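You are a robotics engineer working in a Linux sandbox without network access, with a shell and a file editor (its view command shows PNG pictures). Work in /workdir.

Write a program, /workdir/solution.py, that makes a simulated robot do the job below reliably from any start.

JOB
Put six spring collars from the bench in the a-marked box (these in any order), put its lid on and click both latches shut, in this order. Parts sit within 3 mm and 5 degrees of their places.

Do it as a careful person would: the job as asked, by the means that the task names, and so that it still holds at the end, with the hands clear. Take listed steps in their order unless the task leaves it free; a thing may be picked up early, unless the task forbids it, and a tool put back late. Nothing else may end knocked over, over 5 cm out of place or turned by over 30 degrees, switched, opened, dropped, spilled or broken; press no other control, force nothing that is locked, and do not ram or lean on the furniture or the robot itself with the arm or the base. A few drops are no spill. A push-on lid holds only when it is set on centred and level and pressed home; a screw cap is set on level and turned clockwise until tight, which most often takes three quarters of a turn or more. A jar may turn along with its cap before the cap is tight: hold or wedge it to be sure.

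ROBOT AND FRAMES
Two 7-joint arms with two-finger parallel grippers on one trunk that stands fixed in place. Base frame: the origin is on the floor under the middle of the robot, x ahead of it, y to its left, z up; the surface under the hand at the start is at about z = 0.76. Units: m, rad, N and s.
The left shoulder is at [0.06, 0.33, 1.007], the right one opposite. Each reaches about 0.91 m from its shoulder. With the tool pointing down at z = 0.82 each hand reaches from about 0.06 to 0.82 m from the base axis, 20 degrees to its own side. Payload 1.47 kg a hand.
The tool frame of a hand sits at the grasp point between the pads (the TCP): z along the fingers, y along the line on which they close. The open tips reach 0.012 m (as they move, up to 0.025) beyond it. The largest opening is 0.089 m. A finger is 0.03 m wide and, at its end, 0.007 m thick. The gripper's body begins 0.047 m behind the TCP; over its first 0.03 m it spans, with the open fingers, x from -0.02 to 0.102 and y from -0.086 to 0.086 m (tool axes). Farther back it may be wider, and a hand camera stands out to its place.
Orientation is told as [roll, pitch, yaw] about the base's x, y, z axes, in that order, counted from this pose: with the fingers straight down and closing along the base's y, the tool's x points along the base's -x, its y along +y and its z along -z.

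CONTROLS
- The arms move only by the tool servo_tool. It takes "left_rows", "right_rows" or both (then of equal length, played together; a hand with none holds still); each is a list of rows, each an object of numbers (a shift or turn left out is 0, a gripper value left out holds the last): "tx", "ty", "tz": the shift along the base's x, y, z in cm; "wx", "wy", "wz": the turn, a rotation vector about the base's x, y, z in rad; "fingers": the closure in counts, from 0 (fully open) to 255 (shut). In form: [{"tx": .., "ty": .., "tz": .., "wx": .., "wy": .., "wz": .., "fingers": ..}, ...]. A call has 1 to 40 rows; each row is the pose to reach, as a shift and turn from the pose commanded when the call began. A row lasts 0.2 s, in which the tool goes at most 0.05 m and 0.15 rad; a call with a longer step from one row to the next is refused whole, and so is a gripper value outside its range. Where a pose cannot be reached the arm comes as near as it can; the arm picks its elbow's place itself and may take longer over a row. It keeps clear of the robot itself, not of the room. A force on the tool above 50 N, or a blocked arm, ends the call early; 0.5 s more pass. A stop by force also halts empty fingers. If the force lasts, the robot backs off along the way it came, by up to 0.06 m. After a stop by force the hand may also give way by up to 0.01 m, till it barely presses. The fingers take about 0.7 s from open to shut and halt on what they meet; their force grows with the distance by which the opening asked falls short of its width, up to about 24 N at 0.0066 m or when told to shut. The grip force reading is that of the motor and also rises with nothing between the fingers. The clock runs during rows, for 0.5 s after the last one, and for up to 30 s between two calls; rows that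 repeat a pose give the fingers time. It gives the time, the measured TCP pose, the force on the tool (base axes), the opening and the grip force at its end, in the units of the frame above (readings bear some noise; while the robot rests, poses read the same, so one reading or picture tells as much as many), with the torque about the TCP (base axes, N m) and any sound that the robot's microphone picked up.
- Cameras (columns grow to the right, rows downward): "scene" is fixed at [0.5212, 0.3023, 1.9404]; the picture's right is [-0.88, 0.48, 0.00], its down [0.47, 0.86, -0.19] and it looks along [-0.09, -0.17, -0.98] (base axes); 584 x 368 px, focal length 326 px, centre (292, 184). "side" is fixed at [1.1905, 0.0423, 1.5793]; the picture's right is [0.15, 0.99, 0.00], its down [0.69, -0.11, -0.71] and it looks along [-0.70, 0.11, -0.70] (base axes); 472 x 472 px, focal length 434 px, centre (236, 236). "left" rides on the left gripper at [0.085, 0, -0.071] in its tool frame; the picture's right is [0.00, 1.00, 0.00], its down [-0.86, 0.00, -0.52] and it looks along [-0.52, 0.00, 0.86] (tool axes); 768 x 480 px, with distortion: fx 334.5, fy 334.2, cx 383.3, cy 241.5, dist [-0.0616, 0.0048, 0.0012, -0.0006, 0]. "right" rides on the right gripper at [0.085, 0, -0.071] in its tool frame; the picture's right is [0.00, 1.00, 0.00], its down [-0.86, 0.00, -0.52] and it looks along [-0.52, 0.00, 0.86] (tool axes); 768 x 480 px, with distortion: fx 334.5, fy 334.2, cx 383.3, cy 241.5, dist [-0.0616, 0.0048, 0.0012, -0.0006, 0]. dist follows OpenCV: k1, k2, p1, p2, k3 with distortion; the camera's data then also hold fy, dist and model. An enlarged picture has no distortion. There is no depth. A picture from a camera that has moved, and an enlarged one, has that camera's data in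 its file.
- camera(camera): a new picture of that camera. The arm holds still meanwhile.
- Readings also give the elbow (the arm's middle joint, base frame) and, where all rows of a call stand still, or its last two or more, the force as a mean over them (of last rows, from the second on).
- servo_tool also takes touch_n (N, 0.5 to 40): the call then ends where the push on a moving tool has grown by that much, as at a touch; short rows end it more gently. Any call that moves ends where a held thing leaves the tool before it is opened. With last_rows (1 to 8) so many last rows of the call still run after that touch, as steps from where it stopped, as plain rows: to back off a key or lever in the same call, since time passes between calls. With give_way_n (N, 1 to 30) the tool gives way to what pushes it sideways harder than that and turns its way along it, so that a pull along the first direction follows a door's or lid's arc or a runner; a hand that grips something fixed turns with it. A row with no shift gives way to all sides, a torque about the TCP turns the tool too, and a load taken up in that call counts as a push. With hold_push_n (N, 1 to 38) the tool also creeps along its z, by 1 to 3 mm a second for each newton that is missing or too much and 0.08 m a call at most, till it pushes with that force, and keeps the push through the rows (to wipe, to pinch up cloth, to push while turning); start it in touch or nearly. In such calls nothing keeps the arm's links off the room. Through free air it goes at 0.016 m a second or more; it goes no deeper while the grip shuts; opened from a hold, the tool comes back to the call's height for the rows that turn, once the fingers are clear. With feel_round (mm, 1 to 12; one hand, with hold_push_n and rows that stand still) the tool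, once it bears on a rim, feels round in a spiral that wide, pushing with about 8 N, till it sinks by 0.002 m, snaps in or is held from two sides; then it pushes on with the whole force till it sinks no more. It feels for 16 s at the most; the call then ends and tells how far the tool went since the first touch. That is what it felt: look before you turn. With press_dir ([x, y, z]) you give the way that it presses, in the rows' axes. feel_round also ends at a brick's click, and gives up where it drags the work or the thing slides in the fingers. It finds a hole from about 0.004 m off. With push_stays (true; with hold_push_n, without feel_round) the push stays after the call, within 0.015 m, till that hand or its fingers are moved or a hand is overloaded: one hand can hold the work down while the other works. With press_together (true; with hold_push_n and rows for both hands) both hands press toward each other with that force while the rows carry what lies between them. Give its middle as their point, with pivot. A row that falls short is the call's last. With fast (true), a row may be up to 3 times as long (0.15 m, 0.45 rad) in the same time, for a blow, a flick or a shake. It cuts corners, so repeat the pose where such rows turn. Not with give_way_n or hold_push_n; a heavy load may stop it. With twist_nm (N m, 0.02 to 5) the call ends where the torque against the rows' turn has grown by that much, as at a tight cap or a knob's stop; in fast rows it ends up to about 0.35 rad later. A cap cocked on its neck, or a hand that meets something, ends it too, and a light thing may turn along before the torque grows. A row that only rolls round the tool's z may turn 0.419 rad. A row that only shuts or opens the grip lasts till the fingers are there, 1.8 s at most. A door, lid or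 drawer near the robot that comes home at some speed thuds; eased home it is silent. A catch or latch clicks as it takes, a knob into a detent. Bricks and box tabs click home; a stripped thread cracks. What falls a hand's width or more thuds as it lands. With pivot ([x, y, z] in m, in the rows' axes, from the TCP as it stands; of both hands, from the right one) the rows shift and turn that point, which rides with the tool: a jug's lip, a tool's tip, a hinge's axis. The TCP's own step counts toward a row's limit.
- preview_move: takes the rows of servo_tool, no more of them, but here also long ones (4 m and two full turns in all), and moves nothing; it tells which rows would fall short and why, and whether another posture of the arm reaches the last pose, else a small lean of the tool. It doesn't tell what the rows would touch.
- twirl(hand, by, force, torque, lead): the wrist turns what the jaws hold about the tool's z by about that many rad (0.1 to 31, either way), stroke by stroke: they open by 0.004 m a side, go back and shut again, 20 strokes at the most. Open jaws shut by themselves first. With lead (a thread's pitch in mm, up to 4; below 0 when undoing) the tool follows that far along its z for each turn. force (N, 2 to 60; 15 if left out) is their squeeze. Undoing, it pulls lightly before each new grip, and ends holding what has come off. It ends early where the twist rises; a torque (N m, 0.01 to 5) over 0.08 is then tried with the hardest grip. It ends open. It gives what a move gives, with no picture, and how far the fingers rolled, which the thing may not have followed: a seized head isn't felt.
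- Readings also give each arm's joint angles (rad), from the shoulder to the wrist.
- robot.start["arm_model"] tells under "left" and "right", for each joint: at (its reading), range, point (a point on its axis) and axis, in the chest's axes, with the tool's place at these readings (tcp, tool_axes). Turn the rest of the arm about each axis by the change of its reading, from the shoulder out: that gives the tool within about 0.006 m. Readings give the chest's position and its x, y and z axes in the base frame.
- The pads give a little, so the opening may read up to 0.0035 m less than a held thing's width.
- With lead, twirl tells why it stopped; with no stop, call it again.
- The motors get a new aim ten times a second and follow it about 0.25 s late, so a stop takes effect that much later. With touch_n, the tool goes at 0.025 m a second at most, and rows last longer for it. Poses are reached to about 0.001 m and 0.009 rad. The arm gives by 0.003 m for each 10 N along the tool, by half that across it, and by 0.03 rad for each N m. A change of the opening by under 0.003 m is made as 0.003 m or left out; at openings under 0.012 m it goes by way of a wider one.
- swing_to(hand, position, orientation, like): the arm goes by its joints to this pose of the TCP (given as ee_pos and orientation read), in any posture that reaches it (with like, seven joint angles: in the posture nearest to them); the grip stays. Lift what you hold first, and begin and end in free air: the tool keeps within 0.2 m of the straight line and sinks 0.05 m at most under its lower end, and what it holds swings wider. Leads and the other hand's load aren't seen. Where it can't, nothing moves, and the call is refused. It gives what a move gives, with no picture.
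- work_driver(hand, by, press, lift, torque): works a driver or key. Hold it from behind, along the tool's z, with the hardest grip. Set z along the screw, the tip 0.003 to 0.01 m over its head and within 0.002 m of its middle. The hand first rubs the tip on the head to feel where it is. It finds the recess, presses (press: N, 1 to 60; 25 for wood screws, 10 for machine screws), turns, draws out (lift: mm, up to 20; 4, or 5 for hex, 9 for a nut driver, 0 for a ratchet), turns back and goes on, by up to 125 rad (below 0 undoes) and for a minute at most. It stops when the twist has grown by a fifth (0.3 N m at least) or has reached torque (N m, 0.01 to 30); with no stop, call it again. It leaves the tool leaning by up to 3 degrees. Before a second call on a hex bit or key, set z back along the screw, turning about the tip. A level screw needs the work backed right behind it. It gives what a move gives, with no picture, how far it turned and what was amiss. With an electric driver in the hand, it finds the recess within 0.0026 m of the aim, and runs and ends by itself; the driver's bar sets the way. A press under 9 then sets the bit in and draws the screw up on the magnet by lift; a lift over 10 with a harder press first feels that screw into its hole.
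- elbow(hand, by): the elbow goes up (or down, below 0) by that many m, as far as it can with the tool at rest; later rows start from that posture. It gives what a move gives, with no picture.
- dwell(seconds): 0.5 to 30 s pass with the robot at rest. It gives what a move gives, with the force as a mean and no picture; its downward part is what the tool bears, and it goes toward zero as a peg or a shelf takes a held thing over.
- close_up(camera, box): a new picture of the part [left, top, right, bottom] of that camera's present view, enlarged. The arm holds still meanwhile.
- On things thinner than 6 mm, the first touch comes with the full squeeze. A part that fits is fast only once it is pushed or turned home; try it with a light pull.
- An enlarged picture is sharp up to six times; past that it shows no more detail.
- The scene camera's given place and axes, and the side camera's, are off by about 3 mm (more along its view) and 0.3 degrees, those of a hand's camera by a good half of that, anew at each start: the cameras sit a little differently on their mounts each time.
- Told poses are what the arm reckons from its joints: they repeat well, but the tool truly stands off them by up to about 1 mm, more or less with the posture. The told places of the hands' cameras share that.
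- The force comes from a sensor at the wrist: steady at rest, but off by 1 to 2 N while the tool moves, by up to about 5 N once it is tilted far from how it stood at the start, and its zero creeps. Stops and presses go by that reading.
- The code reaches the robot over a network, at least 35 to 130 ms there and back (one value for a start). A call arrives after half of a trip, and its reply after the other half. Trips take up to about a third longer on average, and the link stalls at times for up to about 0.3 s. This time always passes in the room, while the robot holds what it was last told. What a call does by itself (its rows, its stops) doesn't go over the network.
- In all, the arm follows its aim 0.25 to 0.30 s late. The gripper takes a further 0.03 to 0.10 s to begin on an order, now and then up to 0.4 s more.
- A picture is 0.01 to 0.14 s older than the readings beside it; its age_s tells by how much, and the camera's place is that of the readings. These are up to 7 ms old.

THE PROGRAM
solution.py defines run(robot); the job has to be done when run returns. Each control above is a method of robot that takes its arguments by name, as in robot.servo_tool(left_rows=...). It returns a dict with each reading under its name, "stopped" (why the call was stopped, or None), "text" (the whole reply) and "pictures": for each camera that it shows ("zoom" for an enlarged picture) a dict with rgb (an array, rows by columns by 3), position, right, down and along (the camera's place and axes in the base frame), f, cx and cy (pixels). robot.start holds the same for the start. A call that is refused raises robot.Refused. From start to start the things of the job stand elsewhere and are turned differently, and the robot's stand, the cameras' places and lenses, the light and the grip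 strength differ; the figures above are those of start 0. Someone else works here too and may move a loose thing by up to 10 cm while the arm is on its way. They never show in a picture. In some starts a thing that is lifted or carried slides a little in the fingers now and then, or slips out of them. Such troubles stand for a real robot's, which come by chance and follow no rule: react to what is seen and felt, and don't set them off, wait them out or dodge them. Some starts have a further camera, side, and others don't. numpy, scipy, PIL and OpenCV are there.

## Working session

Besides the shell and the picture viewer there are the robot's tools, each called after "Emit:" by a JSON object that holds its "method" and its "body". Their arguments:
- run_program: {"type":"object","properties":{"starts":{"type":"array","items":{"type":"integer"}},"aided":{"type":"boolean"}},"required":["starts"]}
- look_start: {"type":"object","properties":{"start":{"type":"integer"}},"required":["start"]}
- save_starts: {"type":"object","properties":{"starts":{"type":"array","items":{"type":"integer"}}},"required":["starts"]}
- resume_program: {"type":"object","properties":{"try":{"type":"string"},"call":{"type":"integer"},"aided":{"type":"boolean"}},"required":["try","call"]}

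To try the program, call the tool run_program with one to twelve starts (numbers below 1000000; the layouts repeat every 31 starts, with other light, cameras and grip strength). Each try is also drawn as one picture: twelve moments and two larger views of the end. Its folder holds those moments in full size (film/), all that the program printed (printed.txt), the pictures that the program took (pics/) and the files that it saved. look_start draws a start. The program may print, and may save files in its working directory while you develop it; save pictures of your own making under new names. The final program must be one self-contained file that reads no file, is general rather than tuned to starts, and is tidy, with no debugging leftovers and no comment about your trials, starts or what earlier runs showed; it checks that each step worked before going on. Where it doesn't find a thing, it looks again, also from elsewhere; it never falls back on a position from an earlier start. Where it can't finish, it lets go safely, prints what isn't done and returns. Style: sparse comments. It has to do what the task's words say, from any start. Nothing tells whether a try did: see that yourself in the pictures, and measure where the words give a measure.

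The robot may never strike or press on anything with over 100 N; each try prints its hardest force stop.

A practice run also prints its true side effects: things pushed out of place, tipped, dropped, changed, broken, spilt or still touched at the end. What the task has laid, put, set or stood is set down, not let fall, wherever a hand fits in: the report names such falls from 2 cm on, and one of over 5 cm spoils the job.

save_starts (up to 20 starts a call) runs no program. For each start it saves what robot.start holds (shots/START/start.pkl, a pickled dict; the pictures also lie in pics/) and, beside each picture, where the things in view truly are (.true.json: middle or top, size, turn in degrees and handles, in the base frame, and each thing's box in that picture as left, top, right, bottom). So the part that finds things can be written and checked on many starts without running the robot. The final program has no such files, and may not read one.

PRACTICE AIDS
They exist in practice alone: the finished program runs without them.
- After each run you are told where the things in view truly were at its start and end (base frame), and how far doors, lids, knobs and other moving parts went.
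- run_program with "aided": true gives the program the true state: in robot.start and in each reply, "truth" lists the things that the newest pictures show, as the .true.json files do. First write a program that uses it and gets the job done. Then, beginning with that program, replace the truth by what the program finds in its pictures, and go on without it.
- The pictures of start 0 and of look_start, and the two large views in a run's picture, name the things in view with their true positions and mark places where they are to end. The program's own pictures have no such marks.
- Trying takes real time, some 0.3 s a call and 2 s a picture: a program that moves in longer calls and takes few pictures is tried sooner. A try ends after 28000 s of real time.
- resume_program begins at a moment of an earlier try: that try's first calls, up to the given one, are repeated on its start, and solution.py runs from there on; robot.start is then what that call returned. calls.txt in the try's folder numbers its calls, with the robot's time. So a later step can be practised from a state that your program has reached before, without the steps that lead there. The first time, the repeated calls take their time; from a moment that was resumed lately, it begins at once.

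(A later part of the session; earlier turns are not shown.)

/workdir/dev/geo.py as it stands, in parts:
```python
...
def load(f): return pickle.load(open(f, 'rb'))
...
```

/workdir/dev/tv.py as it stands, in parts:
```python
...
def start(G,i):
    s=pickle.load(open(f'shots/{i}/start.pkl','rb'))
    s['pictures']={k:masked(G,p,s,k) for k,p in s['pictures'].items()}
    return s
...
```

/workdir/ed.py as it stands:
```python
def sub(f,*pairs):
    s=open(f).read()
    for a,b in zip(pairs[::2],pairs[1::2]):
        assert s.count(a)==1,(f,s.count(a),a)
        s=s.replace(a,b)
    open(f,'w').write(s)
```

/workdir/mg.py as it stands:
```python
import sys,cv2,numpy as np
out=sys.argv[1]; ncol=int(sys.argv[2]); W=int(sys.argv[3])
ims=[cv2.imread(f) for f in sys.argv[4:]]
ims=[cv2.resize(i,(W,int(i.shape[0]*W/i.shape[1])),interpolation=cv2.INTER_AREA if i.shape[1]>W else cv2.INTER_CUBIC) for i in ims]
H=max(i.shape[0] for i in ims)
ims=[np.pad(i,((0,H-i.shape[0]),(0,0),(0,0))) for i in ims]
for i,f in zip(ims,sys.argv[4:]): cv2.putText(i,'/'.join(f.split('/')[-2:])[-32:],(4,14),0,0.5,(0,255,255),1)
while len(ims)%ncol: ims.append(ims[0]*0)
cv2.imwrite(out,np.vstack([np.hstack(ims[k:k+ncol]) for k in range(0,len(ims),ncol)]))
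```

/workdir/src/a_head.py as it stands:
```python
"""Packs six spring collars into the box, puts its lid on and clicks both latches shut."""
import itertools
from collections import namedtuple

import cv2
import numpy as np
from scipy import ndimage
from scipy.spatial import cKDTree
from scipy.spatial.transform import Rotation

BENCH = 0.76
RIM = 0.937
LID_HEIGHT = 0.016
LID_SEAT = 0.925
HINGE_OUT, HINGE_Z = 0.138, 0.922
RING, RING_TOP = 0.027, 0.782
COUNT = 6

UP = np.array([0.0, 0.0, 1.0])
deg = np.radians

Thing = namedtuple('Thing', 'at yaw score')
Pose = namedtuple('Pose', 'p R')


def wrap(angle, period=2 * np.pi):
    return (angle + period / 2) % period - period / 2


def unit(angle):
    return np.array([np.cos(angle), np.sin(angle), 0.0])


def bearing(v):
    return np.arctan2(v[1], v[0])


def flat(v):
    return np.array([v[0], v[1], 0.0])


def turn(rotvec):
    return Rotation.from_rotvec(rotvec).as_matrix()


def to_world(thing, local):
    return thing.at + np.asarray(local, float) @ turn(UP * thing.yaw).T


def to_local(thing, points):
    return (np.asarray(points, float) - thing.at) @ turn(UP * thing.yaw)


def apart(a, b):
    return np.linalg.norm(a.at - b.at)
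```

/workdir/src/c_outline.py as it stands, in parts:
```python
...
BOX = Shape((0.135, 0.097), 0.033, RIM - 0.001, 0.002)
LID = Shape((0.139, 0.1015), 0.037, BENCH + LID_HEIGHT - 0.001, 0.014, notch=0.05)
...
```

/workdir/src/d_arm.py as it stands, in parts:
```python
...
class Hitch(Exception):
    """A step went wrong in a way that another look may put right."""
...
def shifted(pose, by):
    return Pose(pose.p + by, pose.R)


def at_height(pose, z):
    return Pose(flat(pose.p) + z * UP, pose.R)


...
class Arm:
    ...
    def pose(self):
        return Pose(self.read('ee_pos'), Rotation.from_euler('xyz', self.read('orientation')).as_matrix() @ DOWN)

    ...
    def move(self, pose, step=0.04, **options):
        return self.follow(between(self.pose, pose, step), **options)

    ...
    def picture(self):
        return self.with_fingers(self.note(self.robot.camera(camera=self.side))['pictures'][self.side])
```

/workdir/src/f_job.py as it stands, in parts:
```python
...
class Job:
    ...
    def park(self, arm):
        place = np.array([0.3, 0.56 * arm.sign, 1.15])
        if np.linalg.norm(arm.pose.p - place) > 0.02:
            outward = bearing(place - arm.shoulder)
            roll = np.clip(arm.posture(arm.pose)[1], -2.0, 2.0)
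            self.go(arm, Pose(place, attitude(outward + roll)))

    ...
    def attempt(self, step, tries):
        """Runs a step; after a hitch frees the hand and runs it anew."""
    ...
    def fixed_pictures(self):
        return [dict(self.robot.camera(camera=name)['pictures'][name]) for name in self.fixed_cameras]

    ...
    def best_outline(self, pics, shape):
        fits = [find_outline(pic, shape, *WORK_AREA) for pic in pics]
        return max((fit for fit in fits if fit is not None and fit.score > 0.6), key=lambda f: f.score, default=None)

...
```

```bash
cd /workdir && cat src/g_collars.py src/h_lid.py src/z_run.py dev/wrap.py build.sh
```

```text
    # -------- collars

    def others(self, collar):
        return [other for other in self.room.collars if other is not collar]

    def fits_at(self, arm, collar, grasp, others):
        """Whether the hand can come down on the collar, there, with this grasp."""
        pose = coil_pose(collar, grasp)
        above = shifted(pose, HOVER * UP)
        if not (arm.reaches(pose) and arm.reaches(above, 0.003)):
            return False
        body = hand_body(COIL_GAP)
        points = pose.p + body @ pose.R.T
        return (self.room.clearance(arm, [pose, above], body, BENCH - 0.01) > 0.008
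                and self.room.collar_distance(points, others) > 0.005
                and cKDTree(to_world(collar, HANDLES.reshape(-1, 3))).query(points)[0].min() > 0.006)

    def seat(self, end):
        """Where a stack stands: coils at opposite ends and sides, so that the handles nest."""
        box = self.room.box
        frame = Thing(box.at, box.yaw + np.pi * end, 1)
        return Thing(to_world(frame, [-0.076, -0.02, 0]), frame.yaw + deg(2), 1)

    def has_way(self, arm, collar, grasp, goal):
        pose = coil_pose(collar, grasp)
        body = hand_body(0.01, in_tool(pose, to_world(collar, COLLAR_BODY)))
        return next(self.room.routes(arm, shifted(pose, HOVER * UP), goal, body), None) is not None

    def packing_plan(self, arm, collar, others):
        ends = [end for end in (0, 1) if self.stacks[end] < COUNT / 2 and self.stacks[end] <= self.stacks[1 - end] + 1]
        for end, twist in itertools.product(sorted(ends, key=self.stacks.__getitem__), deg([0, 11, -11])):
            grasp = Grasp(twist, PACK_LEAN, -1)
            inside = coil_pose(self.seat(end), grasp)
            over = at_height(inside, OVER_BOX)
            if (arm.reaches(over, 0.008) and arm.reaches(inside) and self.fits_at(arm, collar, grasp, others)
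                    and self.has_way(arm, collar, grasp, over)):
                return grasp, end
        return None

    def staging_spots(self, others):
        """Free places within the patch where the collars lay, from which a hand can pack."""
        low, high = np.min(self.places, axis=0), np.max(self.places, axis=0)
        grid = [np.array([x, y, 0]) for x in np.arange(low[0], high[0], 0.03) for y in np.arange(low[1], high[1] + 0.03, 0.03)]
        for at in sorted(grid, key=lambda at: np.linalg.norm(at - self.left.shoulder)):
            for yaw in deg([0, -45, 45, -90]):
                spot = Thing(at, yaw, 1)
                wires = to_world(spot, COLLAR_BODY)
                if (self.room.collar_distance(wires, others) > 0.028 and self.room.distance(wires).min() > 0.05
                        and any(arm.reaches(coil_pose(spot, Grasp(0, PACK_LEAN, -1)), 0.03)
                                and self.packing_plan(arm, spot, others) for arm in (self.left, self.right))):
                    yield spot

    def relay_plan(self, arm, collar, others, spots):
        outward = bearing(collar.at - arm.shoulder)
        for lean, swing, side in itertools.product(deg([0, 15, 25, 33, 40, 46, 52]),
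                                                   deg([0, 15, -15, 30, -30, 60, -60, 90, -90]), (-1, 1)):
            grasp = Grasp(outward + swing - collar.yaw, lean, side)
            if self.fits_at(arm, collar, grasp, others):
                for spot in spots:
                    if (self.fits_at(arm, spot, grasp, others)
                            and self.has_way(arm, collar, grasp, shifted(coil_pose(spot, grasp), HOVER * UP))):
                        return grasp, spot
        return None

    def choose(self):
        """The next thing to do with a collar: pack it, or bring it to where it can be packed."""
        arms = sorted((self.left, self.right), key=lambda arm: arm is not self.working)
        collars = sorted(self.room.collars, key=lambda collar: np.linalg.norm(collar.at - self.left.shoulder))
        for arm, last_resort in [(arm, False) for arm in arms] + [(arm, True) for arm in arms]:
            for collar in collars:
                plan = self.packing_plan(arm, collar, self.others(collar))
                if plan:
                    return self.pack, arm, collar, *plan
            if arm is self.right or last_resort:
                spots = list(itertools.islice(self.staging_spots(collars), 60 if last_resort else 8))
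                for collar in collars:
                    if not self.packing_plan(self.left, collar, self.others(collar)):
                        plan = self.relay_plan(arm, collar, self.others(collar), spots)
                        if plan:
                            return self.relay, arm, collar, *plan
        self.must_search = True
        raise Hitch('no collar is within reach')

    def peek_pose(self, arm, collar, grasp):
        """Near the grasp, but with the whole collar in view ahead of the fingers."""
        hover = shifted(coil_pose(collar, grasp), HOVER * UP)
        if grasp.lean == PACK_LEAN:
            return hover
        eye, slant = hover.p + hover.R @ CAMERA + 0.02 * UP, grasp.lean - CAMERA_TILT + deg(12)
        sighted = flat(eye) + unit(collar.yaw + grasp.twist) * np.tan(slant) * (eye[2] - RING_TOP)
        peek = arm.pulled_in(shifted(hover, to_world(collar, [0.03, 0, 0.02]) - sighted))
        return peek if self.room.clearance(arm, [peek], hand_body(COIL_GAP)) > 0.015 else hover

    def pick_collar(self, arm, collar, grasp):
        """Takes the collar up; gives how it hangs in the hand, or None if it has to be planned for anew."""
        self.use(arm)
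        self.go(arm, self.peek_pose(arm, collar, grasp), COIL_GAP)
        self.room.collars = self.others(collar)
        seen = self.notice_collars(arm.picture(), collar.at, (0.15, 0.15), 0.0008)
        near = min(seen, key=lambda other: apart(other, collar), default=None)
        if near is None or apart(near, collar) > 0.03:
            self.must_search = True
            raise Hitch('a collar is no longer where it was')
        if apart(near, collar) > 0.008 or abs(wrap(near.yaw - collar.yaw)) > deg(6):
            return None
        pose = coil_pose(near, grasp)
        arm.follow(between(arm.pose, arm.pulled_in(shifted(pose, 0.04 * UP), 0.002)) + [shifted(pose, 0.028 * UP)] * 2)
        if arm.touch(pose, 3, 0.004) and arm.pose.p[2] > pose.p[2] + 0.004:
            raise Hitch('the fingers came down on something')
        arm.grip(0)
        if not 0.006 < arm.gap < 0.018:
            arm.grip(COIL_GAP)
            raise Hitch('the fingers did not close on the coil')
        self.room.collars = self.others(near)
        pose = arm.pose
        arm.load = Load('collar', in_tool(pose, to_world(near, COLLAR_BODY)), 0.002, pose)
        arm.move(shifted(pose, HOVER * UP), 0.016)
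        return self.held_collar(arm, near, pose)

    def held_collar(self, arm, collar, pose):
        """The collar's place and turn relative to the hand's heading."""
        pic, lift = arm.picture(), (arm.pose.p[2] - pose.p[2]) * UP
        pic.update(position=pic['position'] - lift, fingers=[piece - lift for piece in pic['fingers']])
        for seen in find_collars(pic, collar.at, (0.12, 0.12), 0.0008, least=0.4):
            if apart(seen, collar) < 0.012 and abs(wrap(seen.yaw - collar.yaw)) < deg(20):
                collar = seen
        hand = Thing(flat(arm.pose.p), heading_and_lean(arm.pose.R)[0], 1)
        return Thing(to_local(hand, collar.at), wrap(collar.yaw - hand.yaw), 1)

    def placing_pose(self, arm, held, grasp, spot):
        heading = spot.yaw - held.yaw
        return Pose(spot.at - turn(UP * heading) @ held.at + arm.load.home.p[2] * UP, attitude(heading, grasp.lean))

    def release_collar(self, arm):
        arm.load = None
        arm.grip(arm.gap + 0.012)
        arm.move(shifted(arm.pose, 0.03 * UP), 0.01)
        self.rise(arm)

    def relay(self, arm, collar, grasp, spot):
        held = self.pick_collar(arm, collar, grasp)
        if held is not None:
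            pose = self.placing_pose(arm, held, grasp, spot)
            self.go(arm, shifted(pose, HOVER * UP))
            arm.follow(between(arm.pose, shifted(pose, 0.008 * UP))
                       + between(shifted(pose, 0.008 * UP), shifted(pose, -0.004 * UP), 0.002), touch_n=2.5)
            self.release_collar(arm)
            self.room.collars.append(spot)

    def come_over_box(self, arm, held, grasp, end):
        """Brings the collar over its stack, making sure that the box is still there."""
        for _ in range(3):
            pose = self.placing_pose(arm, held, grasp, self.seat(end))
            self.go(arm, at_height(pose, OVER_BOX))
            fit = fit_outline(arm.picture(), BOX, self.room.box, share=0.3)
            if fit.score > 0.5 and apart(fit, self.room.box) < 0.007 and abs(wrap(fit.yaw - self.room.box.yaw, np.pi)) < deg(2):
                return pose
            self.measure_box(arm)
        raise Hitch('the box is not where it should be')

    def pack(self, arm, collar, grasp, end):
        held = self.pick_collar(arm, collar, grasp)
        if held is None:
            return
        pose = self.come_over_box(arm, held, grasp, end)
        near, lowest = shifted(pose, (self.stack_tops[end] + 0.012) * UP), shifted(pose, -0.003 * UP)
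        arm.move(at_height(pose, OVER_BOX - 0.005))
        arm.follow(between(arm.pose, near) + between(near, lowest, 0.002), touch_n=2.5)
        level = arm.pose.p[2] - pose.p[2]
        if level > self.stack_tops[end] + 0.04:
            raise Hitch('something is in the way in the box')
        self.release_collar(arm)
        self.stacks[end] += 1
        self.stack_tops[end] = level + 0.023

    def next_collar(self):
        if self.must_search or not self.room.collars:
            self.search_collars()
            if not self.room.collars:
                raise Hitch('no more collars were found')
        if len(self.places) < len(self.room.collars):
            self.places = [collar.at for collar in self.room.collars]
        action, arm, *plan = self.choose()
        try:
            action(arm, *plan)
        except Hitch:
            self.must_search = True
            raise

    def pack_collars(self):
        for _ in range(10 * COUNT):
            if self.wanted() == 0:
                return
            self.attempt(self.next_collar, 4)
        raise Unfinished

    # -------- lid

    def axis_heading(self, arm, thing, z):
        """The heading along a thing's length that the wrist takes most easily."""
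        poses = [Pose(thing.at + z * UP, attitude(thing.yaw + k * np.pi)) for k in (0, 1)]
        return min(poses, key=lambda pose: abs(arm.posture(pose)[1]))

    def pick_lid(self, arm, shape, lid):
        strap = self.axis_heading(arm, lid, shape.top + 0.0205)
        self.go(arm, shifted(strap, 0.04 * UP), STRAP_GAP)
        fit = fit_outline(arm.picture(), shape, lid, share=0.3)
        if fit.score < 0.3 or apart(fit, lid) > 0.008:
            raise Hitch('the lid is no longer where it was')
        arm.move(shifted(strap, 0.008 * UP))
        arm.move(shifted(strap, 0.007 * UP))
        if not arm.touch(shifted(strap, -0.008 * UP), 2, 0.001):
            raise Hitch('the lid was not felt')
        start = arm.pose
        arm.press(10)
        arm.grip(0)
        if not 0.023 < arm.gap < 0.0295:
            arm.grip(STRAP_GAP)
            raise Hitch('the fingers did not close on the strap')
        edge = to_world(lid, LID_BODY) + (shape.top - LID.top - 0.01) * UP
        arm.load = Load('lid', in_tool(start, edge), 0.018, start)
        arm.move(shifted(start, 0.05 * UP), 0.01)
        return start

    def put_lid_on(self):
        arm = self.left
        self.use(arm)
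        self.measure_box(arm, both_ways=True)
        self.lid = self.measure(arm, LID, self.lid, 'lid', both_ways=True)
        start = self.pick_lid(arm, LID, self.lid)
        arm.picture()
        seat = self.axis_heading(arm, self.room.box, start.p[2] + LID_SEAT - BENCH)
        self.go(arm, shifted(seat, 0.04 * UP))
        arm.picture()
        arm.move(shifted(seat, 0.028 * UP))
        arm.touch(shifted(seat, -0.008 * UP), 3, 0.0015)
        print('lid level', arm.pose.p - seat.p)
        arm.press(10)
        print('lid level pressed', arm.pose.p - seat.p)
        arm.load = None
        arm.grip(0.033)
        self.room.box_top = LID_ON_BOX.top
        self.rise(arm)
        lid = self.measure(arm, LID_ON_BOX, self.room.box, 'lid', both_ways=True)
        print('lid on box', to_local(self.room.box, lid.at), np.degrees(wrap(lid.yaw - self.room.box.yaw, np.pi)), lid.score)


def run(robot):
    job = Job(robot)
    try:
        job.attempt(job.survey, 3)
        job.pack_collars()
        job.attempt(job.put_lid_on, 3)
    except Unfinished:
        print('Not done')


# ================= development log (not part of the final program)
import pickle as _pickle, time as _time, traceback as _tb, sys as _sys
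np.set_printoptions(precision=4, suppress=True, linewidth=200)
_run = run
class _Spy:
    def __init__(s, robot):
        s._r = robot; s.start = robot.start; s.Refused = robot.Refused; s.n = 0; s.state = {k: v for k, v in robot.start.items() if k != 'pictures'}
        s.seen = s._things(robot.start); s.log = open('log.txt', 'w'); s.cpu = _time.process_time()
        s.say('start', s.seen)
    def say(s, *a): print(*a, file=s.log, flush=True)
    def _things(s, rep):
        out = []
        for t in rep.get('truth') or []:
            if 'centre' not in t: continue
            n = t['name']
            if n == 'spring collar': out.append(('C', *t['centre'], t['yaw'], t['tilt']))
            elif n == 'A-marked box': out.append(('BOX', *t['centre'], t['yaw'], t['tilt']))
            elif n == 'A-marked box lid': out.append(('LID', *t['centre'], t['yaw'], t['tilt']))
            elif 'box' in n and 'latch' in n: out.append((n.split()[-2], t['now']))
        return out
    def __getattr__(s, name):
        def call(**kw):
            cpu = _time.process_time() - s.cpu
            who = '<'.join(f.name for f in _tb.extract_stack()[-2:0:-1] if f.filename == _tb.extract_stack()[-1].filename and f.name not in ('servo', 'follow', 'attempt', 'run', 'move', '<listcomp>', 'next_collar', 'pack_collars'))
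            s.n += 1
            try: rep = getattr(s._r, name)(**kw)
            except s.Refused as e:
                s.say(s.n, who, name, 'REFUSED', e); raise
            s.state.update({k: v for k, v in rep.items() if k != 'pictures'})
            h = 'left' if 'left_rows' in kw or 'left' in (kw.get('camera'), kw.get('hand')) else 'right'
            extra = [l for l in rep['text'].split('\n') if l and not l.startswith(('left_', 'right_', 'chest', 'time', 'stopped', 'left joints', 'right joints'))]
            st = s.state
            if name == 'preview_move':
                if 'fall short' in rep['text']: s.say(s.n, who, 'PREVIEW', rep['text'][:260])
            elif name in ('camera', 'close_up'):
                pic = list(rep['pictures'].values())[0]
                _pickle.dump(dict(pic={k: v for k, v in pic.items() if k != 'rgb'}, cam=kw['camera'], state=dict(st), who=who), open(f'v{s.n:03d}.pkl', 'wb'))
                cv2.imwrite(f'v{s.n:03d}.png', pic['rgb'][:, :, ::-1])
                s.say(s.n, '%.1f' % st['time'], who, kw['camera'])
            else:
                s.say(s.n, '%.1f' % st['time'], who, h[0], len(kw.get(h + '_rows', [])), st[h + '_ee_pos'], 'F', st[h + '_contact_force'], 'gap', st[h + '_finger_gap'],
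                      'q', ' '.join('%.1f' % q for q in st[h + '_joint angles']), 'ez %.2f' % st[h + '_elbow'][2], ('TOUCH' if 'changed by as much as was asked' in rep['stopped'] else 'STOP ' + rep['stopped'][:300]) if rep.get('stopped') else '', extra or '', 'cpu %.1f' % cpu if cpu > 1 else '')
            if rep.get('truth') is not None:
                now = s._things(rep); new = [t for t in now if not any(t[0] == u[0] and np.allclose(t[1:4], u[1:4], atol=0.0015) and np.allclose(t[4:], u[4:], atol=1.5) for u in s.seen)]
                if new: s.say('      truth', *new)
                s.seen = (new + s.seen)[:40] if not any(t[0] != 'C' for t in new) else new + [u for u in s.seen if u[0] == 'C' or u[0] not in [t[0] for t in new]]
            s.cpu = _time.process_time()
            return rep
        return call
def run(robot):
    spy = _Spy(robot)
    class Tee:
        def write(s, x): spy.log.write(x if x == '\n' else ' ## ' + x); out.write(x)
        def flush(s): out.flush()
    out = _sys.stdout; _sys.stdout = Tee()
    try: _run(spy)
    finally: _sys.stdout = out
#!/bin/sh
# build.sh [dev] [extra files]: joins the parts into solution.py
cd /workdir
cat src/[a-z]_*.py > solution.py
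if [ "$1" = dev ]; then shift; cat "$@" dev/wrap.py >> solution.py; fi
python3 -c "import ast;ast.parse(open('solution.py').read())" && wc -l solution.py
```

```bash
cd /workdir && ls runs | tail -12; tail -42 runs/012_start2/log.txt | cut -c1-260; cat dev/tv.py
```

```text
005_start8
006_start8
007_start8
008_start8
009_start8
010_start8
011_start0
011_start2
012_start1
012_start13
012_start2
012_start5
160 289.8 go<look_down<measure<measure_box<put_lid_on l 7 [0.6958, 0.2662, 1.042] F [-0.7, -0.5, 0.0] gap 0.022 q 0.4 0.8 -0.2 0.8 -0.4 1.7 1.7 ez 1.18   
161 289.8 picture<look_down<measure<measure_box<put_lid_on left
163 295.1 go<look_down<measure<measure_box<put_lid_on l 20 [0.6985, 0.3251, 1.0416] F [-0.2, -0.1, 0.0] gap 0.022 q -0.3 0.7 0.4 0.9 0.1 1.6 -1.0 ez 1.19   
164 296.9 go<look_down<measure<measure_box<put_lid_on l 6 [0.6986, 0.3396, 1.0414] F [-0.2, 0.0, -0.1] gap 0.022 q -0.5 0.8 0.6 0.8 0.1 1.6 -1.6 ez 1.18   
165 296.9 picture<look_down<measure<measure_box<put_lid_on left
167 300.6 go<look_down<measure<put_lid_on l 13 [0.5751, 0.6501, 0.8803] F [-0.5, 0.0, 0.0] gap 0.022 q -1.1 0.7 0.4 1.5 0.3 1.2 -1.9 ez 1.20   
168 300.6 picture<look_down<measure<put_lid_on left
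170 305.6 go<look_down<measure<put_lid_on l 20 [0.603, 0.5992, 0.8813] F [-0.4, -0.1, -0.1] gap 0.022 q -0.1 0.6 -0.3 1.5 -0.2 1.1 1.2 ez 1.22   
171 307.5 go<look_down<measure<put_lid_on l 6 [0.6099, 0.5851, 0.8798] F [-0.1, -0.2, 0.0] gap 0.022 q 0.1 0.7 -0.4 1.5 -0.3 1.2 1.9 ez 1.20   
172 307.5 picture<look_down<measure<put_lid_on left
174 312.2 go<pick_lid<put_lid_on l 18 [0.5845, 0.6102, 0.8354] F [-0.6, -0.5, 0.0] gap 0.0308 q -0.6 0.6 0.1 1.7 -0.1 0.9 -0.5 ez 1.23   
175 312.2 picture<pick_lid<put_lid_on left
 ## the lid is no longer where it was; trying again
176 313.2 rise<let_go l 1 [0.584, 0.6098, 0.8447] F [-0.4, -0.1, 0.0] gap 0.0308 q -0.6 0.5 0.1 1.7 -0.1 0.9 -0.5 ez 1.23   
178 317.9 go<look_down<measure<measure_box<put_lid_on l 19 [0.699, 0.3373, 1.0413] F [-0.3, -0.2, 0.1] gap 0.0308 q -0.5 0.8 0.5 0.8 0.2 1.6 -1.7 ez 1.18   
179 317.9 picture<look_down<measure<measure_box<put_lid_on left
181 322.9 go<look_down<measure<measure_box<put_lid_on l 20 [0.6966, 0.2794, 1.0425] F [-0.4, -0.3, -0.2] gap 0.0308 q 0.3 0.7 -0.1 0.9 -0.3 1.6 1.1 ez 1.20   
182 325.1 go<look_down<measure<measure_box<put_lid_on l 7 [0.6958, 0.2641, 1.0409] F [-0.9, -0.1, 0.2] gap 0.0308 q 0.4 0.8 -0.3 0.8 -0.3 1.7 1.7 ez 1.18   
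183 325.1 picture<look_down<measure<measure_box<put_lid_on left
185 328.7 go<look_down<measure<put_lid_on l 13 [0.6008, 0.5773, 0.8803] F [-0.2, -0.6, -0.2] gap 0.0308 q 0.1 0.6 -0.4 1.5 -0.3 1.2 1.9 ez 1.21   
186 328.7 picture<look_down<measure<put_lid_on left
188 333.9 go<look_down<measure<put_lid_on l 20 [0.5752, 0.6291, 0.8809] F [-0.3, -0.6, 0.1] gap 0.0308 q -0.9 0.6 0.3 1.6 0.2 1.1 -1.2 ez 1.23   
189 335.8 go<look_down<measure<put_lid_on l 6 [0.566, 0.6422, 0.8802] F [-0.2, -0.2, 0.1] gap 0.0308 q -1.1 0.6 0.5 1.5 0.3 1.1 -1.9 ez 1.21   
190 335.8 picture<look_down<measure<put_lid_on left
192 338.9 go<pick_lid<put_lid_on l 10 [0.5852, 0.6092, 0.8354] F [-0.3, 0.0, 0.1] gap 0.0308 q -0.6 0.6 0.1 1.7 -0.1 0.9 -0.5 ez 1.23   
193 338.9 picture<pick_lid<put_lid_on left
 ## the lid is no longer where it was; trying again
194 339.9 rise<let_go l 1 [0.585, 0.609, 0.8444] F [-0.2, -0.2, -0.4] gap 0.0308 q -0.6 0.5 0.1 1.7 -0.1 0.9 -0.5 ez 1.23   
196 344.6 go<look_down<measure<measure_box<put_lid_on l 19 [0.6988, 0.3371, 1.0418] F [-0.4, 0.0, 0.2] gap 0.0308 q -0.4 0.8 0.5 0.8 0.2 1.7 -1.7 ez 1.18   
197 344.6 picture<look_down<measure<measure_box<put_lid_on left
199 349.6 go<look_down<measure<measure_box<put_lid_on l 20 [0.6963, 0.2796, 1.0414] F [-0.7, -0.7, 0.5] gap 0.0308 q 0.3 0.7 -0.1 0.9 -0.2 1.6 1.1 ez 1.20   
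200 351.5 go<look_down<measure<measure_box<put_lid_on l 6 [0.6954, 0.2642, 1.0416] F [-0.1, -0.3, -0.3] gap 0.0308 q 0.4 0.8 -0.3 0.8 -0.3 1.7 1.7 ez 1.18   
201 351.5 picture<look_down<measure<measure_box<put_lid_on left
203 355.1 go<look_down<measure<put_lid_on l 13 [0.6014, 0.5776, 0.8801] F [-0.7, 0.0, 0.4] gap 0.0308 q 0.1 0.6 -0.4 1.5 -0.3 1.2 1.9 ez 1.21   
204 355.1 picture<look_down<measure<put_lid_on left
206 360.2 go<look_down<measure<put_lid_on l 20 [0.5745, 0.6282, 0.8804] F [0.3, -0.4, 0.4] gap 0.0308 q -0.8 0.5 0.2 1.6 0.2 1.1 -1.2 ez 1.23   
207 362.1 go<look_down<measure<put_lid_on l 6 [0.5672, 0.6415, 0.8806] F [-0.3, -0.3, 0.3] gap 0.0308 q -1.1 0.6 0.4 1.5 0.3 1.1 -1.9 ez 1.21   
208 362.1 picture<look_down<measure<put_lid_on left
210 365.1 go<pick_lid<put_lid_on l 10 [0.5843, 0.6102, 0.8355] F [0.0, -0.5, 0.0] gap 0.0308 q -0.5 0.6 0.0 1.7 -0.0 0.9 -0.5 ez 1.23   
211 365.1 picture<pick_lid<put_lid_on left
 ## the lid is no longer where it was; trying again
 ## Not done
import pickle, json, glob, sys, os, time
sys.path.insert(0,'dev')
def code(*parts):
    g={}
    exec(compile(''.join(open(f).read() for f in parts),'src','exec'),g); return g
def truth(i):
    T={}
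    for f in glob.glob(f'shots/{i}/pics/*.true.json'):
        for t in json.load(open(f))['things']:
            if 'centre' in t: T[(t['name'],tuple(t['centre']))]=t
    return list(T.values())
import numpy as np
def ring_of(t):
    a=np.radians(t['yaw']); c,s=np.cos(a),np.sin(a)
    return np.array([t['centre'][0]-0.0345*c+0.006*s, t['centre'][1]-0.0345*s-0.006*c,0]),a
def ring_of(t):
    a=np.radians(t['yaw']); c,s=np.cos(a),np.sin(a)
    return np.array([t['centre'][0]-0.033*c+0.008*s, t['centre'][1]-0.033*s-0.008*c,0]),a
ALL=['src/a_head.py','src/b_vision.py','src/c_outline.py','src/d_arm.py']
def masked(G,pic,state,cam):
    if cam not in('left','right'): return pic
    a=G['Arm'].__new__(G['Arm']); a.readings=state; a.side=cam
    return a.with_fingers(pic)
def start(G,i):
    s=pickle.load(open(f'shots/{i}/start.pkl','rb'))
    s['pictures']={k:masked(G,p,s,k) for k,p in s['pictures'].items()}
    return s
def shot(G,f):
    import cv2
    d=pickle.load(open(f,'rb')); pic=dict(d['pic']); pic['rgb']=cv2.imread(f[:-3]+'png')[:,:,::-1].copy()
    return masked(G,pic,d['state'],d['cam']),d
def src(): return code(*sorted(glob.glob('src/[a-z]_*.py')))
```

```bash
cd /workdir && for s in 2 13 5 1; do echo == $s; grep -n "put_lid_on" runs/012_start$s/log.txt | head -2 | cut -c1-200; grep "release_collar" runs/012_start$s/log.txt | tail -1 | cut -c1-200; done; ls runs/012_start2 | head -50; tail -5 runs/012_start2/calls.txt
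```

```text
== 2
179:160 289.8 go<look_down<measure<measure_box<put_lid_on l 7 [0.6958, 0.2662, 1.042] F [-0.7, -0.5, 0.0] gap 0.022 q 0.4 0.8 -0.2 0.8 -0.4 1.7 1.7 ez 1.18   
180:161 289.8 picture<look_down<measure<measure_box<put_lid_on left
158 287.6 rise<release_collar<pack l 9 [0.7112, 0.2337, 0.9963] F [-0.6, -0.5, -0.2] gap 0.022 q 0.1 0.6 0.0 1.1 0.2 1.3 1.9 ez 1.21   
== 13
184:159 281.9 go<park<use<put_lid_on r 17 [0.2998, -0.5611, 1.1502] F [0.3, 0.3, 0.0] gap 0.0221 q -0.5 -0.5 -0.2 1.9 -0.1 1.7 -0.7 ez 1.29   
185:161 286.0 go<look_down<measure<measure_box<put_lid_on l 17 [0.6095, 0.0824, 1.0412] F [1.4, -0.1, 1.7] gap 0.0223 q 0.5 0.6 -0.4 1.1 0.7 1.7 -2.0 ez 1.22   
157 277.8 rise<release_collar<pack r 9 [0.5909, -0.0169, 0.9968] F [0.1, -0.2, -0.1] gap 0.0221 q 0.4 0.7 0.5 1.0 -0.4 1.7 -0.7 ez 1.20   
== 5
199:176 307.2 go<look_down<measure<measure_box<put_lid_on l 8 [0.6797, 0.2126, 1.0426] F [0.5, 0.4, -0.3] gap 0.0221 q 0.8 0.8 -0.8 0.9 0.0 1.6 1.6 ez 1.18   
200:177 307.2 picture<look_down<measure<measure_box<put_lid_on left
174 304.9 rise<release_collar<pack l 9 [0.7177, 0.1689, 0.9968] F [0.4, -0.3, -0.3] gap 0.0221 q 0.5 0.8 -0.7 1.0 0.6 1.4 1.9 ez 1.19   
== 1
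129:111 218.3 go<park<use<put_lid_on r 19 [0.2999, -0.5595, 1.1499] F [0.0, 0.1, -0.2] gap 0.022 q -0.4 -0.5 -0.2 1.9 -0.1 1.7 -1.9 ez 1.29   
131:112 219.9 raise_elbow<go<look_down<measure<measure_box<put_lid_on l 0 [0.3006, 0.5589, 1.1488] F [0.1, -0.1, -0.2] gap 0.022 q -0.3 -0.5 -0.3 1.9 -0.1 1.7 0.0 ez 1.29   
109 213.8 rise<release_collar<pack r 9 [0.6561, 0.0427, 0.9974] F [-0.2, -0.1, -0.3] gap 0.022 q 0.5 0.9 0.4 0.7 -0.5 1.5 -2.0 ez 1.15   
calls.txt
film
film.png
log.txt
pics
printed.txt
solution.py
v005.pkl
v005.png
v008.pkl
v008.png
v013.pkl
v013.png
v016.pkl
v016.png
v024.pkl
v024.png
v028.pkl
v028.png
v033.pkl
v033.png
v036.pkl
v036.png
v045.pkl
v045.png
v050.pkl
v050.png
v053.pkl
v053.png
v063.pkl
v063.png
v068.pkl
v068.png
v077.pkl
v077.png
v082.pkl
v082.png
v092.pkl
v092.png
v097.pkl
v097.png
v108.pkl
v108.png
v113.pkl
v113.png
v116.pkl
v116.png
v125.pkl
v125.png
v129.pkl
207 362.1 s servo_tool
208 362.2 s camera
209 362.4 s preview_move
210 365.1 s servo_tool
211 365.3 s camera
```

```bash
cd /workdir && python3 mg.py /tmp/m.png 2 700 runs/012_start2/v175.png runs/012_start2/v172.png runs/012_start2/v165.png $(grep "picture<pick_lid" runs/012_start13/log.txt | head -1 | awk '{printf "runs/012_start13/v%03d.png", $1}')
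```

```text
(no output)
```

View /tmp/m.png

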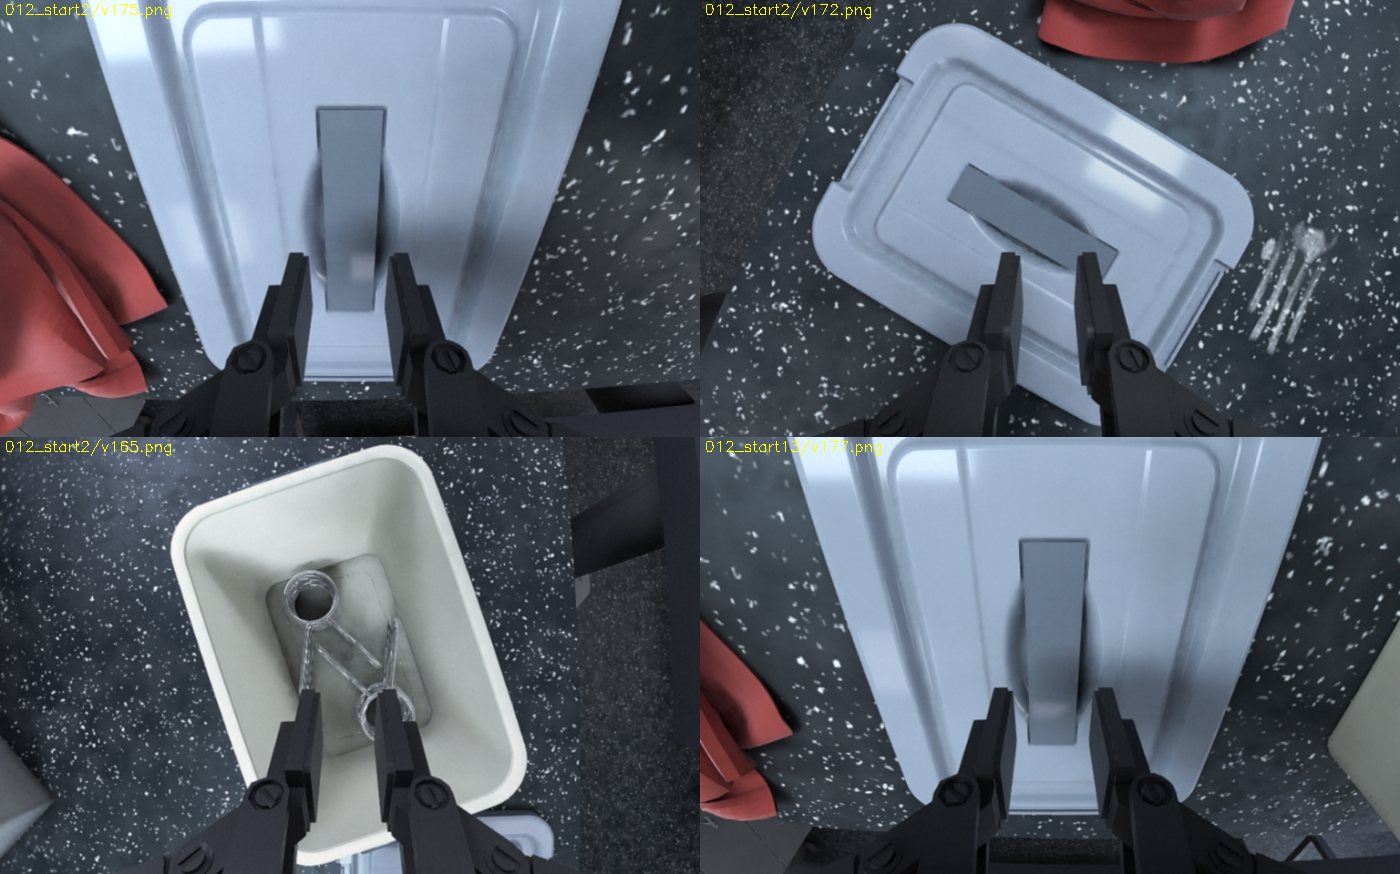

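```bash
cd /workdir && ls dev; sed -n 1,60p dev/base.py; cat dev/geo.py | head -60; python3 - <<'E'
import pickle
s=pickle.load(open('shots/0/start.pkl','rb'))
print(s.keys()); print(s['text'][:1500])
E
cat shots/2/pics/000_scene.true.json | python3 -c "
import json,sys
for t in json.load(sys.stdin)['things']:
    if 'box' in t['name']: print(t)"
```

```text
base.py
ex1.py
ex2.py
ex3.py
ex4.py
ex5.py
ex6.py
ex7.py
ex8.py
geo.py
t_blue.py
t_col.py
t_mask.py
t_out.py
t_plan.py
top.py
tv.py
wrap.py
import numpy as np, cv2, pickle
from scipy.spatial.transform import Rotation as Rot

DOWN = np.diag([-1.0, 1.0, -1.0])
SH = {'left': np.array([0.06, 0.33, 1.007]), 'right': np.array([0.06, -0.33, 1.007])}
Z = np.array([0, 0, 1.0])
def wrap(a): return (a + np.pi) % (2 * np.pi) - np.pi
def unit(a): return np.array([np.cos(a), np.sin(a), 0.0])
def turn(v): return Rot.from_rotvec(v).as_matrix()
def tool(head, lean=0.0, toward=0.0):
    """x of the tool heads for `head`; the fingers lean by `lean` toward the compass direction `toward`."""
    return turn(np.cross(unit(toward), Z) * lean) @ turn(Z * (head - np.pi)) @ DOWN
def split(R):
    a = np.cross(-Z, R[:, 2]); n = np.linalg.norm(a)
    v = a / n * np.arctan2(n, -R[2, 2]) if n > 1e-9 else np.zeros(3)
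    x = turn(-v) @ R[:, 0]
    return np.arctan2(x[1], x[0]), v
def azim(h, p): return np.arctan2(p[1] - SH[h][1], p[0] - SH[h][0])
def slack(h, p, R):
    d = SH[h] - (p - 0.247 * R[:, 2]); a = d @ R[:, 2]
    return 0.6488 - np.hypot(a, np.linalg.norm(d - a * R[:, 2]) - 0.076)

class Bot:
    def __init__(s, robot):
        s.r = robot; s.last = robot.start; s.n = 0; s.verbose = True
    def take(s, rep):
        s.last = {**s.last, **rep}; return rep
    def pos(s, h): return np.array(s.last[h + '_ee_pos'], float)
    def rot(s, h): return Rot.from_euler('xyz', s.last[h + '_orientation']).as_matrix() @ DOWN
    def force(s, h): return np.array(s.last[h + '_contact_force'], float)
    def path(s, h, way, step=0.045, rot=0.14):
        p, R = s.pos(h), s.rot(h); hd, v = split(R)
        q7 = s.last[h + '_joint angles'][6] * (1 if h == 'left' else -1)
        tw = q7 + wrap(hd - azim(h, p) - q7)
        out = []
        for q, Q in way:
            q = p if q is None else np.array(q, float); Q = R if Q is None else Q
            hd2, v2 = split(Q); tw2 = wrap(hd2 - azim(h, q))
            if abs(wrap(tw2 - tw)) < 0.5 and abs(tw + wrap(tw2 - tw)) < 3.6: tw2 = tw + wrap(tw2 - tw)
            a0, a1 = tw + azim(h, p), tw2 + azim(h, q)
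            n = max(1, int(np.ceil(max(np.linalg.norm(q - p) / step, (np.hypot(a1 - a0, np.linalg.norm(v2 - v))) / rot))))
            for k in range(1, n + 1):
                t = k / n
                out.append((p + (q - p) * t, turn(v + (v2 - v) * t) @ tool(a0 + (a1 - a0) * t)))
            p, R, v, tw = q, Q, v2, tw2
        return out
    def rows(s, h, poses, fingers=None):
        p0, R0 = s.pos(h), s.rot(h); out = []
        for p, R in poses:
            row = dict(zip(('tx', 'ty', 'tz', 'wx', 'wy', 'wz'), map(float, (*(p - p0) * 100, *Rot.from_matrix(R @ R0.T).as_rotvec()))))
            if fingers is not None: row['fingers'] = fingers
            out.append(row)
        return out
    def show(s, h, what, rep):
        extra = [l for l in rep['text'].split('\n') if not l.startswith(('left_', 'right_', 'chest', 'time', 'left joints', 'right joints', 'stopped'))]
        if not s.verbose: return
        print('%5.1f' % s.last['time'], what, h[0], s.pos(h), 'F', s.last[h + '_contact_force'], 'gap', s.last[h + '_finger_gap'], (rep['stopped'] or '')[:75], extra or '', latches(s.last) if s.verbose > 1 else '')
    def play(s, h, poses, fingers=None, **kw):
        while poses:
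            n = 1
import numpy as np, cv2, pickle
def project(pic, P):
    d = np.asarray(P, float) - pic['position']
    z = d @ pic['along']; x = d @ pic['right'] / z; y = d @ pic['down'] / z
    if pic.get('dist') is not None:
        k1, k2, p1, p2, k3 = pic['dist']; r = x * x + y * y
        g = 1 + r * (k1 + r * (k2 + r * k3))
        x, y = x * g + 2 * p1 * x * y + p2 * (r + 2 * x * x), y * g + p1 * (r + 2 * y * y) + 2 * p2 * x * y
    return np.stack([pic['f'] * x + pic['cx'], pic.get('fy', pic['f']) * y + pic['cy']], -1)
def ortho(pic, c, yaw, z, half, res, grid=True):
    a = np.arange(-half[0], half[0], res); b = np.arange(half[1], -half[1], -res)
    A, B = np.meshgrid(a, b)
    P = np.stack([c[0] + A * np.cos(yaw) - B * np.sin(yaw), c[1] + A * np.sin(yaw) + B * np.cos(yaw), A * 0 + z], -1)
    uv = (project(pic, P) - 0.5).astype(np.float32)
    im = cv2.remap(pic['rgb'][:, :, ::-1].copy(), uv[..., 0], uv[..., 1], cv2.INTER_CUBIC)
    if grid:
        for v in range(-30, 31):
            x = int(round((v * .01 + half[0]) / res)); y = int(round((half[1] - v * .01) / res))
            L = 14 if v % 5 == 0 else 7
            x0, y0 = int(half[0] / res), int(half[1] / res)
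            cv2.line(im, (x, y0 - L), (x, y0 + L), (0, 255, 255), 1); cv2.line(im, (x0 - L, y), (x0 + L, y), (0, 255, 255), 1)
    return im
def load(f): return pickle.load(open(f, 'rb'))
def plane(pic, o, U, V, ra, rb, res, grid=0.01):
    a = np.arange(ra[0], ra[1], res); b = np.arange(rb[1], rb[0], -res)
    A, B = np.meshgrid(a, b)
    P = np.array(o) + A[..., None] * np.array(U) + B[..., None] * np.array(V)
    uv = (project(pic, P) - 0.5).astype(np.float32)
    im = cv2.remap(pic['rgb'][:, :, ::-1].copy(), uv[..., 0], uv[..., 1], cv2.INTER_CUBIC)
    im = (255 * (im / 255.) ** 0.6).astype(np.uint8)
    ov = im.copy()
    for v in range(-40, 41):
        x = int(round((v * grid - ra[0]) / res)); y = int(round((rb[1] - v * grid) / res))
        col = (0, 0, 255) if v == 0 else (0, 255, 255) if v % 5 == 0 else (0, 160, 0)
        cv2.line(ov, (x, 0), (x, im.shape[0]), col, 1); cv2.line(ov, (0, y), (im.shape[1], y), col, 1)
    return cv2.addWeighted(im, .65, ov, .35, 0)
dict_keys(['stopped', 'text', 'time', 'left_ee_pos', 'left_orientation', 'left_contact_force', 'left_ft_torque', 'left_finger_gap', 'left_grip_force', 'left_joint angles', 'left_elbow', 'right_ee_pos', 'right_orientation', 'right_contact_force', 'right_ft_torque', 'right_finger_gap', 'right_grip_force', 'right_joint angles', 'right_elbow', 'chest position', 'chest axes', 'pictures', 'arm_model'])
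time: 0.0
left_ee_pos: [0.3748, 0.2729, 1.096]
left_orientation: [0.0, -0.002, 0.004]
left_contact_force: [0.0, 0.0, 0.0]
left_ft_torque: [0.0, 0.0, 0.0]
left_finger_gap: 0.0887
left_grip_force: 0.1
left_joint angles: [1.121, -0.717, -0.616, 2.142, -0.391, 1.614, -2.527]
left_elbow: [0.018, 0.4869, 1.2559]
right_ee_pos: [0.3876, -0.0553, 1.0756]
right_orientation: [-0.002, 0.002, 0.0]
right_contact_force: [0.0, 0.0, 0.0]
right_ft_torque: [0.0, 0.0, 0.0]
right_finger_gap: 0.0887
right_grip_force: 0.1
right_joint angles: [0.628, -0.175, 0.063, 1.916, 0.01, 1.4, -2.454]
right_elbow: [0.0591, -0.327, 1.3051]
chest position: [0.0001, -0.0, 1.007]
chest axes: [[1.0, 0.0, 0.0], [0.0, 1.0, 0.0], [0.0, 0.0, 1.0]]
{'name': 'A-marked box', 'top': [0.697, 0.3, 0.763], 'size': [0.217, 0.142], 'yaw': -74.0}
{'name': 'A-marked box', 'centre': [0.697, 0.3, 0.848], 'size': [0.283, 0.196, 0.177], 'yaw': -74.0, 'tilt': 0, 'foot_top_z': [0.76, 0.937], 'box': [124, 101, 238, 215]}
{'name': 'A-marked box lid', 'centre': [0.584, 0.609, 0.768], 'size': [0.278, 0.203, 0.016], 'yaw': -2.0, 'tilt': 0, 'foot_top_z': [0.76, 0.776], 'box': [80, 211, 183, 324]}
{'name': 'A-marked box rear latch', 'centre': [0.737, 0.166, 0.911], 'handles': [[0.737, 0.166, 0.901]], 'moves': 'turns', 'axis': [0.96, 0.28, 0.0], 'pivot': [0.736, 0.168, 0.922], 'now': 165.0, 'shut_open': [0.0, 165.0], 'box': [203, 109, 230, 128]}
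```

```bash
cd /workdir && cat > dev/resume.py <<'E'


def resumed_job(robot):
    st = robot.start
    st['arm_model'] = {'left': {'point': [[0.06, 0.33, 0]]}, 'right': {'point': [[0.06, -0.33, 0]]}}
    pics = {}
    for cam in ('scene', 'side', 'left', 'right'):
        try: pics[cam] = robot.camera(camera=cam)['pictures'][cam]
        except robot.Refused: pass
    st['pictures'] = pics
    job = Job(robot)
    job.stacks = [3, 3]
    return job
E
cat > dev/r_lid.py <<'E'
def run(robot):
    job = resumed_job(robot)
    job.room.box = job.best_outline(job.first_pics, BOX)
    if job.room.box is None:
        for arm in (job.left, job.right):
            if arm.pose.p[2] < 1.05:
                arm.move(at_height(arm.pose, 1.05)); job.park(arm)
        job.room.box = job.best_outline(job.fixed_pictures(), BOX)
    job.lid = job.best_outline(job.first_pics, LID)
    try:
        job.attempt(job.put_lid_on, 1)
    except Unfinished:
        print('Not done')
E
python3 - <<'E'
from ed import sub
sub('src/h_lid.py', """        if fit.score < 0.3 or apart(fit, lid) > 0.008:
            raise Hitch('the lid is no longer where it was')
""", "", """        arm.move(shifted(start, 0.05 * UP), 0.01)
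""", """        arm.picture()
        arm.move(shifted(start, 0.05 * UP), 0.01)
""")
E
./build.sh dev dev/resume.py dev/r_lid.py
```

```text
1158 solution.py
```

Emit:
{"method": "resume_program", "body": {"try": "012_start2", "call": 158, "aided": true}}

```text
start 2: the program ran to its end; ended at 332 s after 31 calls; force stops 0; side effects: box lid is still touched; picture: runs/013_start2/film.png
truly, at the start (base frame, m): spring collar middle [0.523, -0.066, 0.771], turned -5.0 degrees; A-marked box top [0.697, 0.3, 0.763], turned -74.0 degrees; spring collar middle [0.52, 0.041, 0.771], turned -3.0 degrees; spring collar middle [0.808, -0.006, 0.771], turned -102.0 degrees; spring collar middle [0.67, -0.05, 0.771], turned 0.0 degrees; spring collar middle [0.72, -0.199, 0.771], turned -7.0 degrees; spring collar middle [0.526, -0.19, 0.771], turned 13.0 degrees; A-marked box middle [0.697, 0.3, 0.848], turned -74.0 degrees; A-marked box lid middle [0.584, 0.609, 0.768], turned -2.0 degrees; collar grip middle [0.502, -0.079, 0.775], turned to -0.0 degrees (shut 0.0, open 40.0); collar grip middle [0.5, 0.028, 0.775], turned to -0.0 degrees (shut 0.0, open 40.0); collar grip middle [0.65, -0.064, 0.775], turned to -0.0 degrees (shut 0.0, open 40.0); collar grip middle [0.51, -0.208, 0.775], turned to -0.0 degrees (shut 0.0, open 40.0); grey latch tongue middle [0.74, 0.156, 0.904], turned to 0.0 degrees (shut 0.0, open 20.0); A-marked box rear latch middle [0.737, 0.166, 0.911], turned to 165.0 degrees (shut 0.0, open 165.0); collar grip middle [0.699, -0.211, 0.775], turned to -0.0 degrees (shut 0.0, open 40.0)
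truly, at the end (base frame, m): spring collar middle [0.678, 0.338, 0.774], turned -73.0 degrees; spring collar middle [0.718, 0.267, 0.774], turned 109.0 degrees; spring collar middle [0.679, 0.334, 0.795], turned -71.0 degrees; spring collar middle [0.719, 0.267, 0.795], turned 107.0 degrees; spring collar middle [0.676, 0.338, 0.816], turned -72.0 degrees; spring collar middle [0.719, 0.267, 0.816], turned 108.0 degrees; A-marked box middle [0.697, 0.3, 0.848], turned -74.0 degrees; A-marked box lid middle [0.622, 0.471, 0.883], turned -32.0 degrees; grey strap end middle [0.648, 0.456, 0.911], turned to -0.0 degrees (shut 0.0, open 33.0); A-marked box lid handle middle [0.621, 0.473, 0.886], slid to -0.0 (shut 0.0, open 0.022); grey strap end middle [0.594, 0.49, 0.861], turned to -0.0 degrees (shut 0.0, open 33.0); collar grip middle [0.657, 0.353, 0.819], turned to -0.0 degrees (shut 0.0, open 40.0); collar grip middle [0.659, 0.348, 0.799], turned to -0.0 degrees (shut 0.0, open 40.0); collar grip middle [0.659, 0.353, 0.778], turned to -0.0 degrees (shut 0.0, open 40.0); collar grip middle [0.738, 0.253, 0.819], turned to -0.0 degrees (shut 0.0, open 40.0); collar grip middle [0.738, 0.253, 0.799], turned to -0.0 degrees (shut 0.0, open 40.0)
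truly, parts that move: collar grip turns from 0 (shut) to 40 (open) degrees: -0 at the start, -0 to -0 on the way, -0 at the end; collar grip turns from 0 (shut) to 40 (open) degrees: -0 at the start, -0 to -0 on the way, -0 at the end; collar grip turns from 0 (shut) to 40 (open) degrees: -0 at the start, -0 to -0 on the way, -0 at the end; collar grip turns from 0 (shut) to 40 (open) degrees: -0 at the start, -0 to -0 on the way, -0 at the end; grey latch tongue turns from 0 (shut) to 20 (open) degrees: 0 at the start, 0 to 0 on the way, 0 at the end; A-marked box rear latch turns from 0 (shut) to 165 (open) degrees: 165 at the start, 165 to 165 on the way, 165 at the end; collar grip turns from 0 (shut) to 40 (open) degrees: -0 at the start, -0 to 0.1 on the way, 0.1 at the end; A-marked box front latch turns from 0 (shut) to 165 (open) degrees: 165 at the start, 165 to 165 on the way, 165 at the end
the lid slipped from the fingers; trying again
Not done
```

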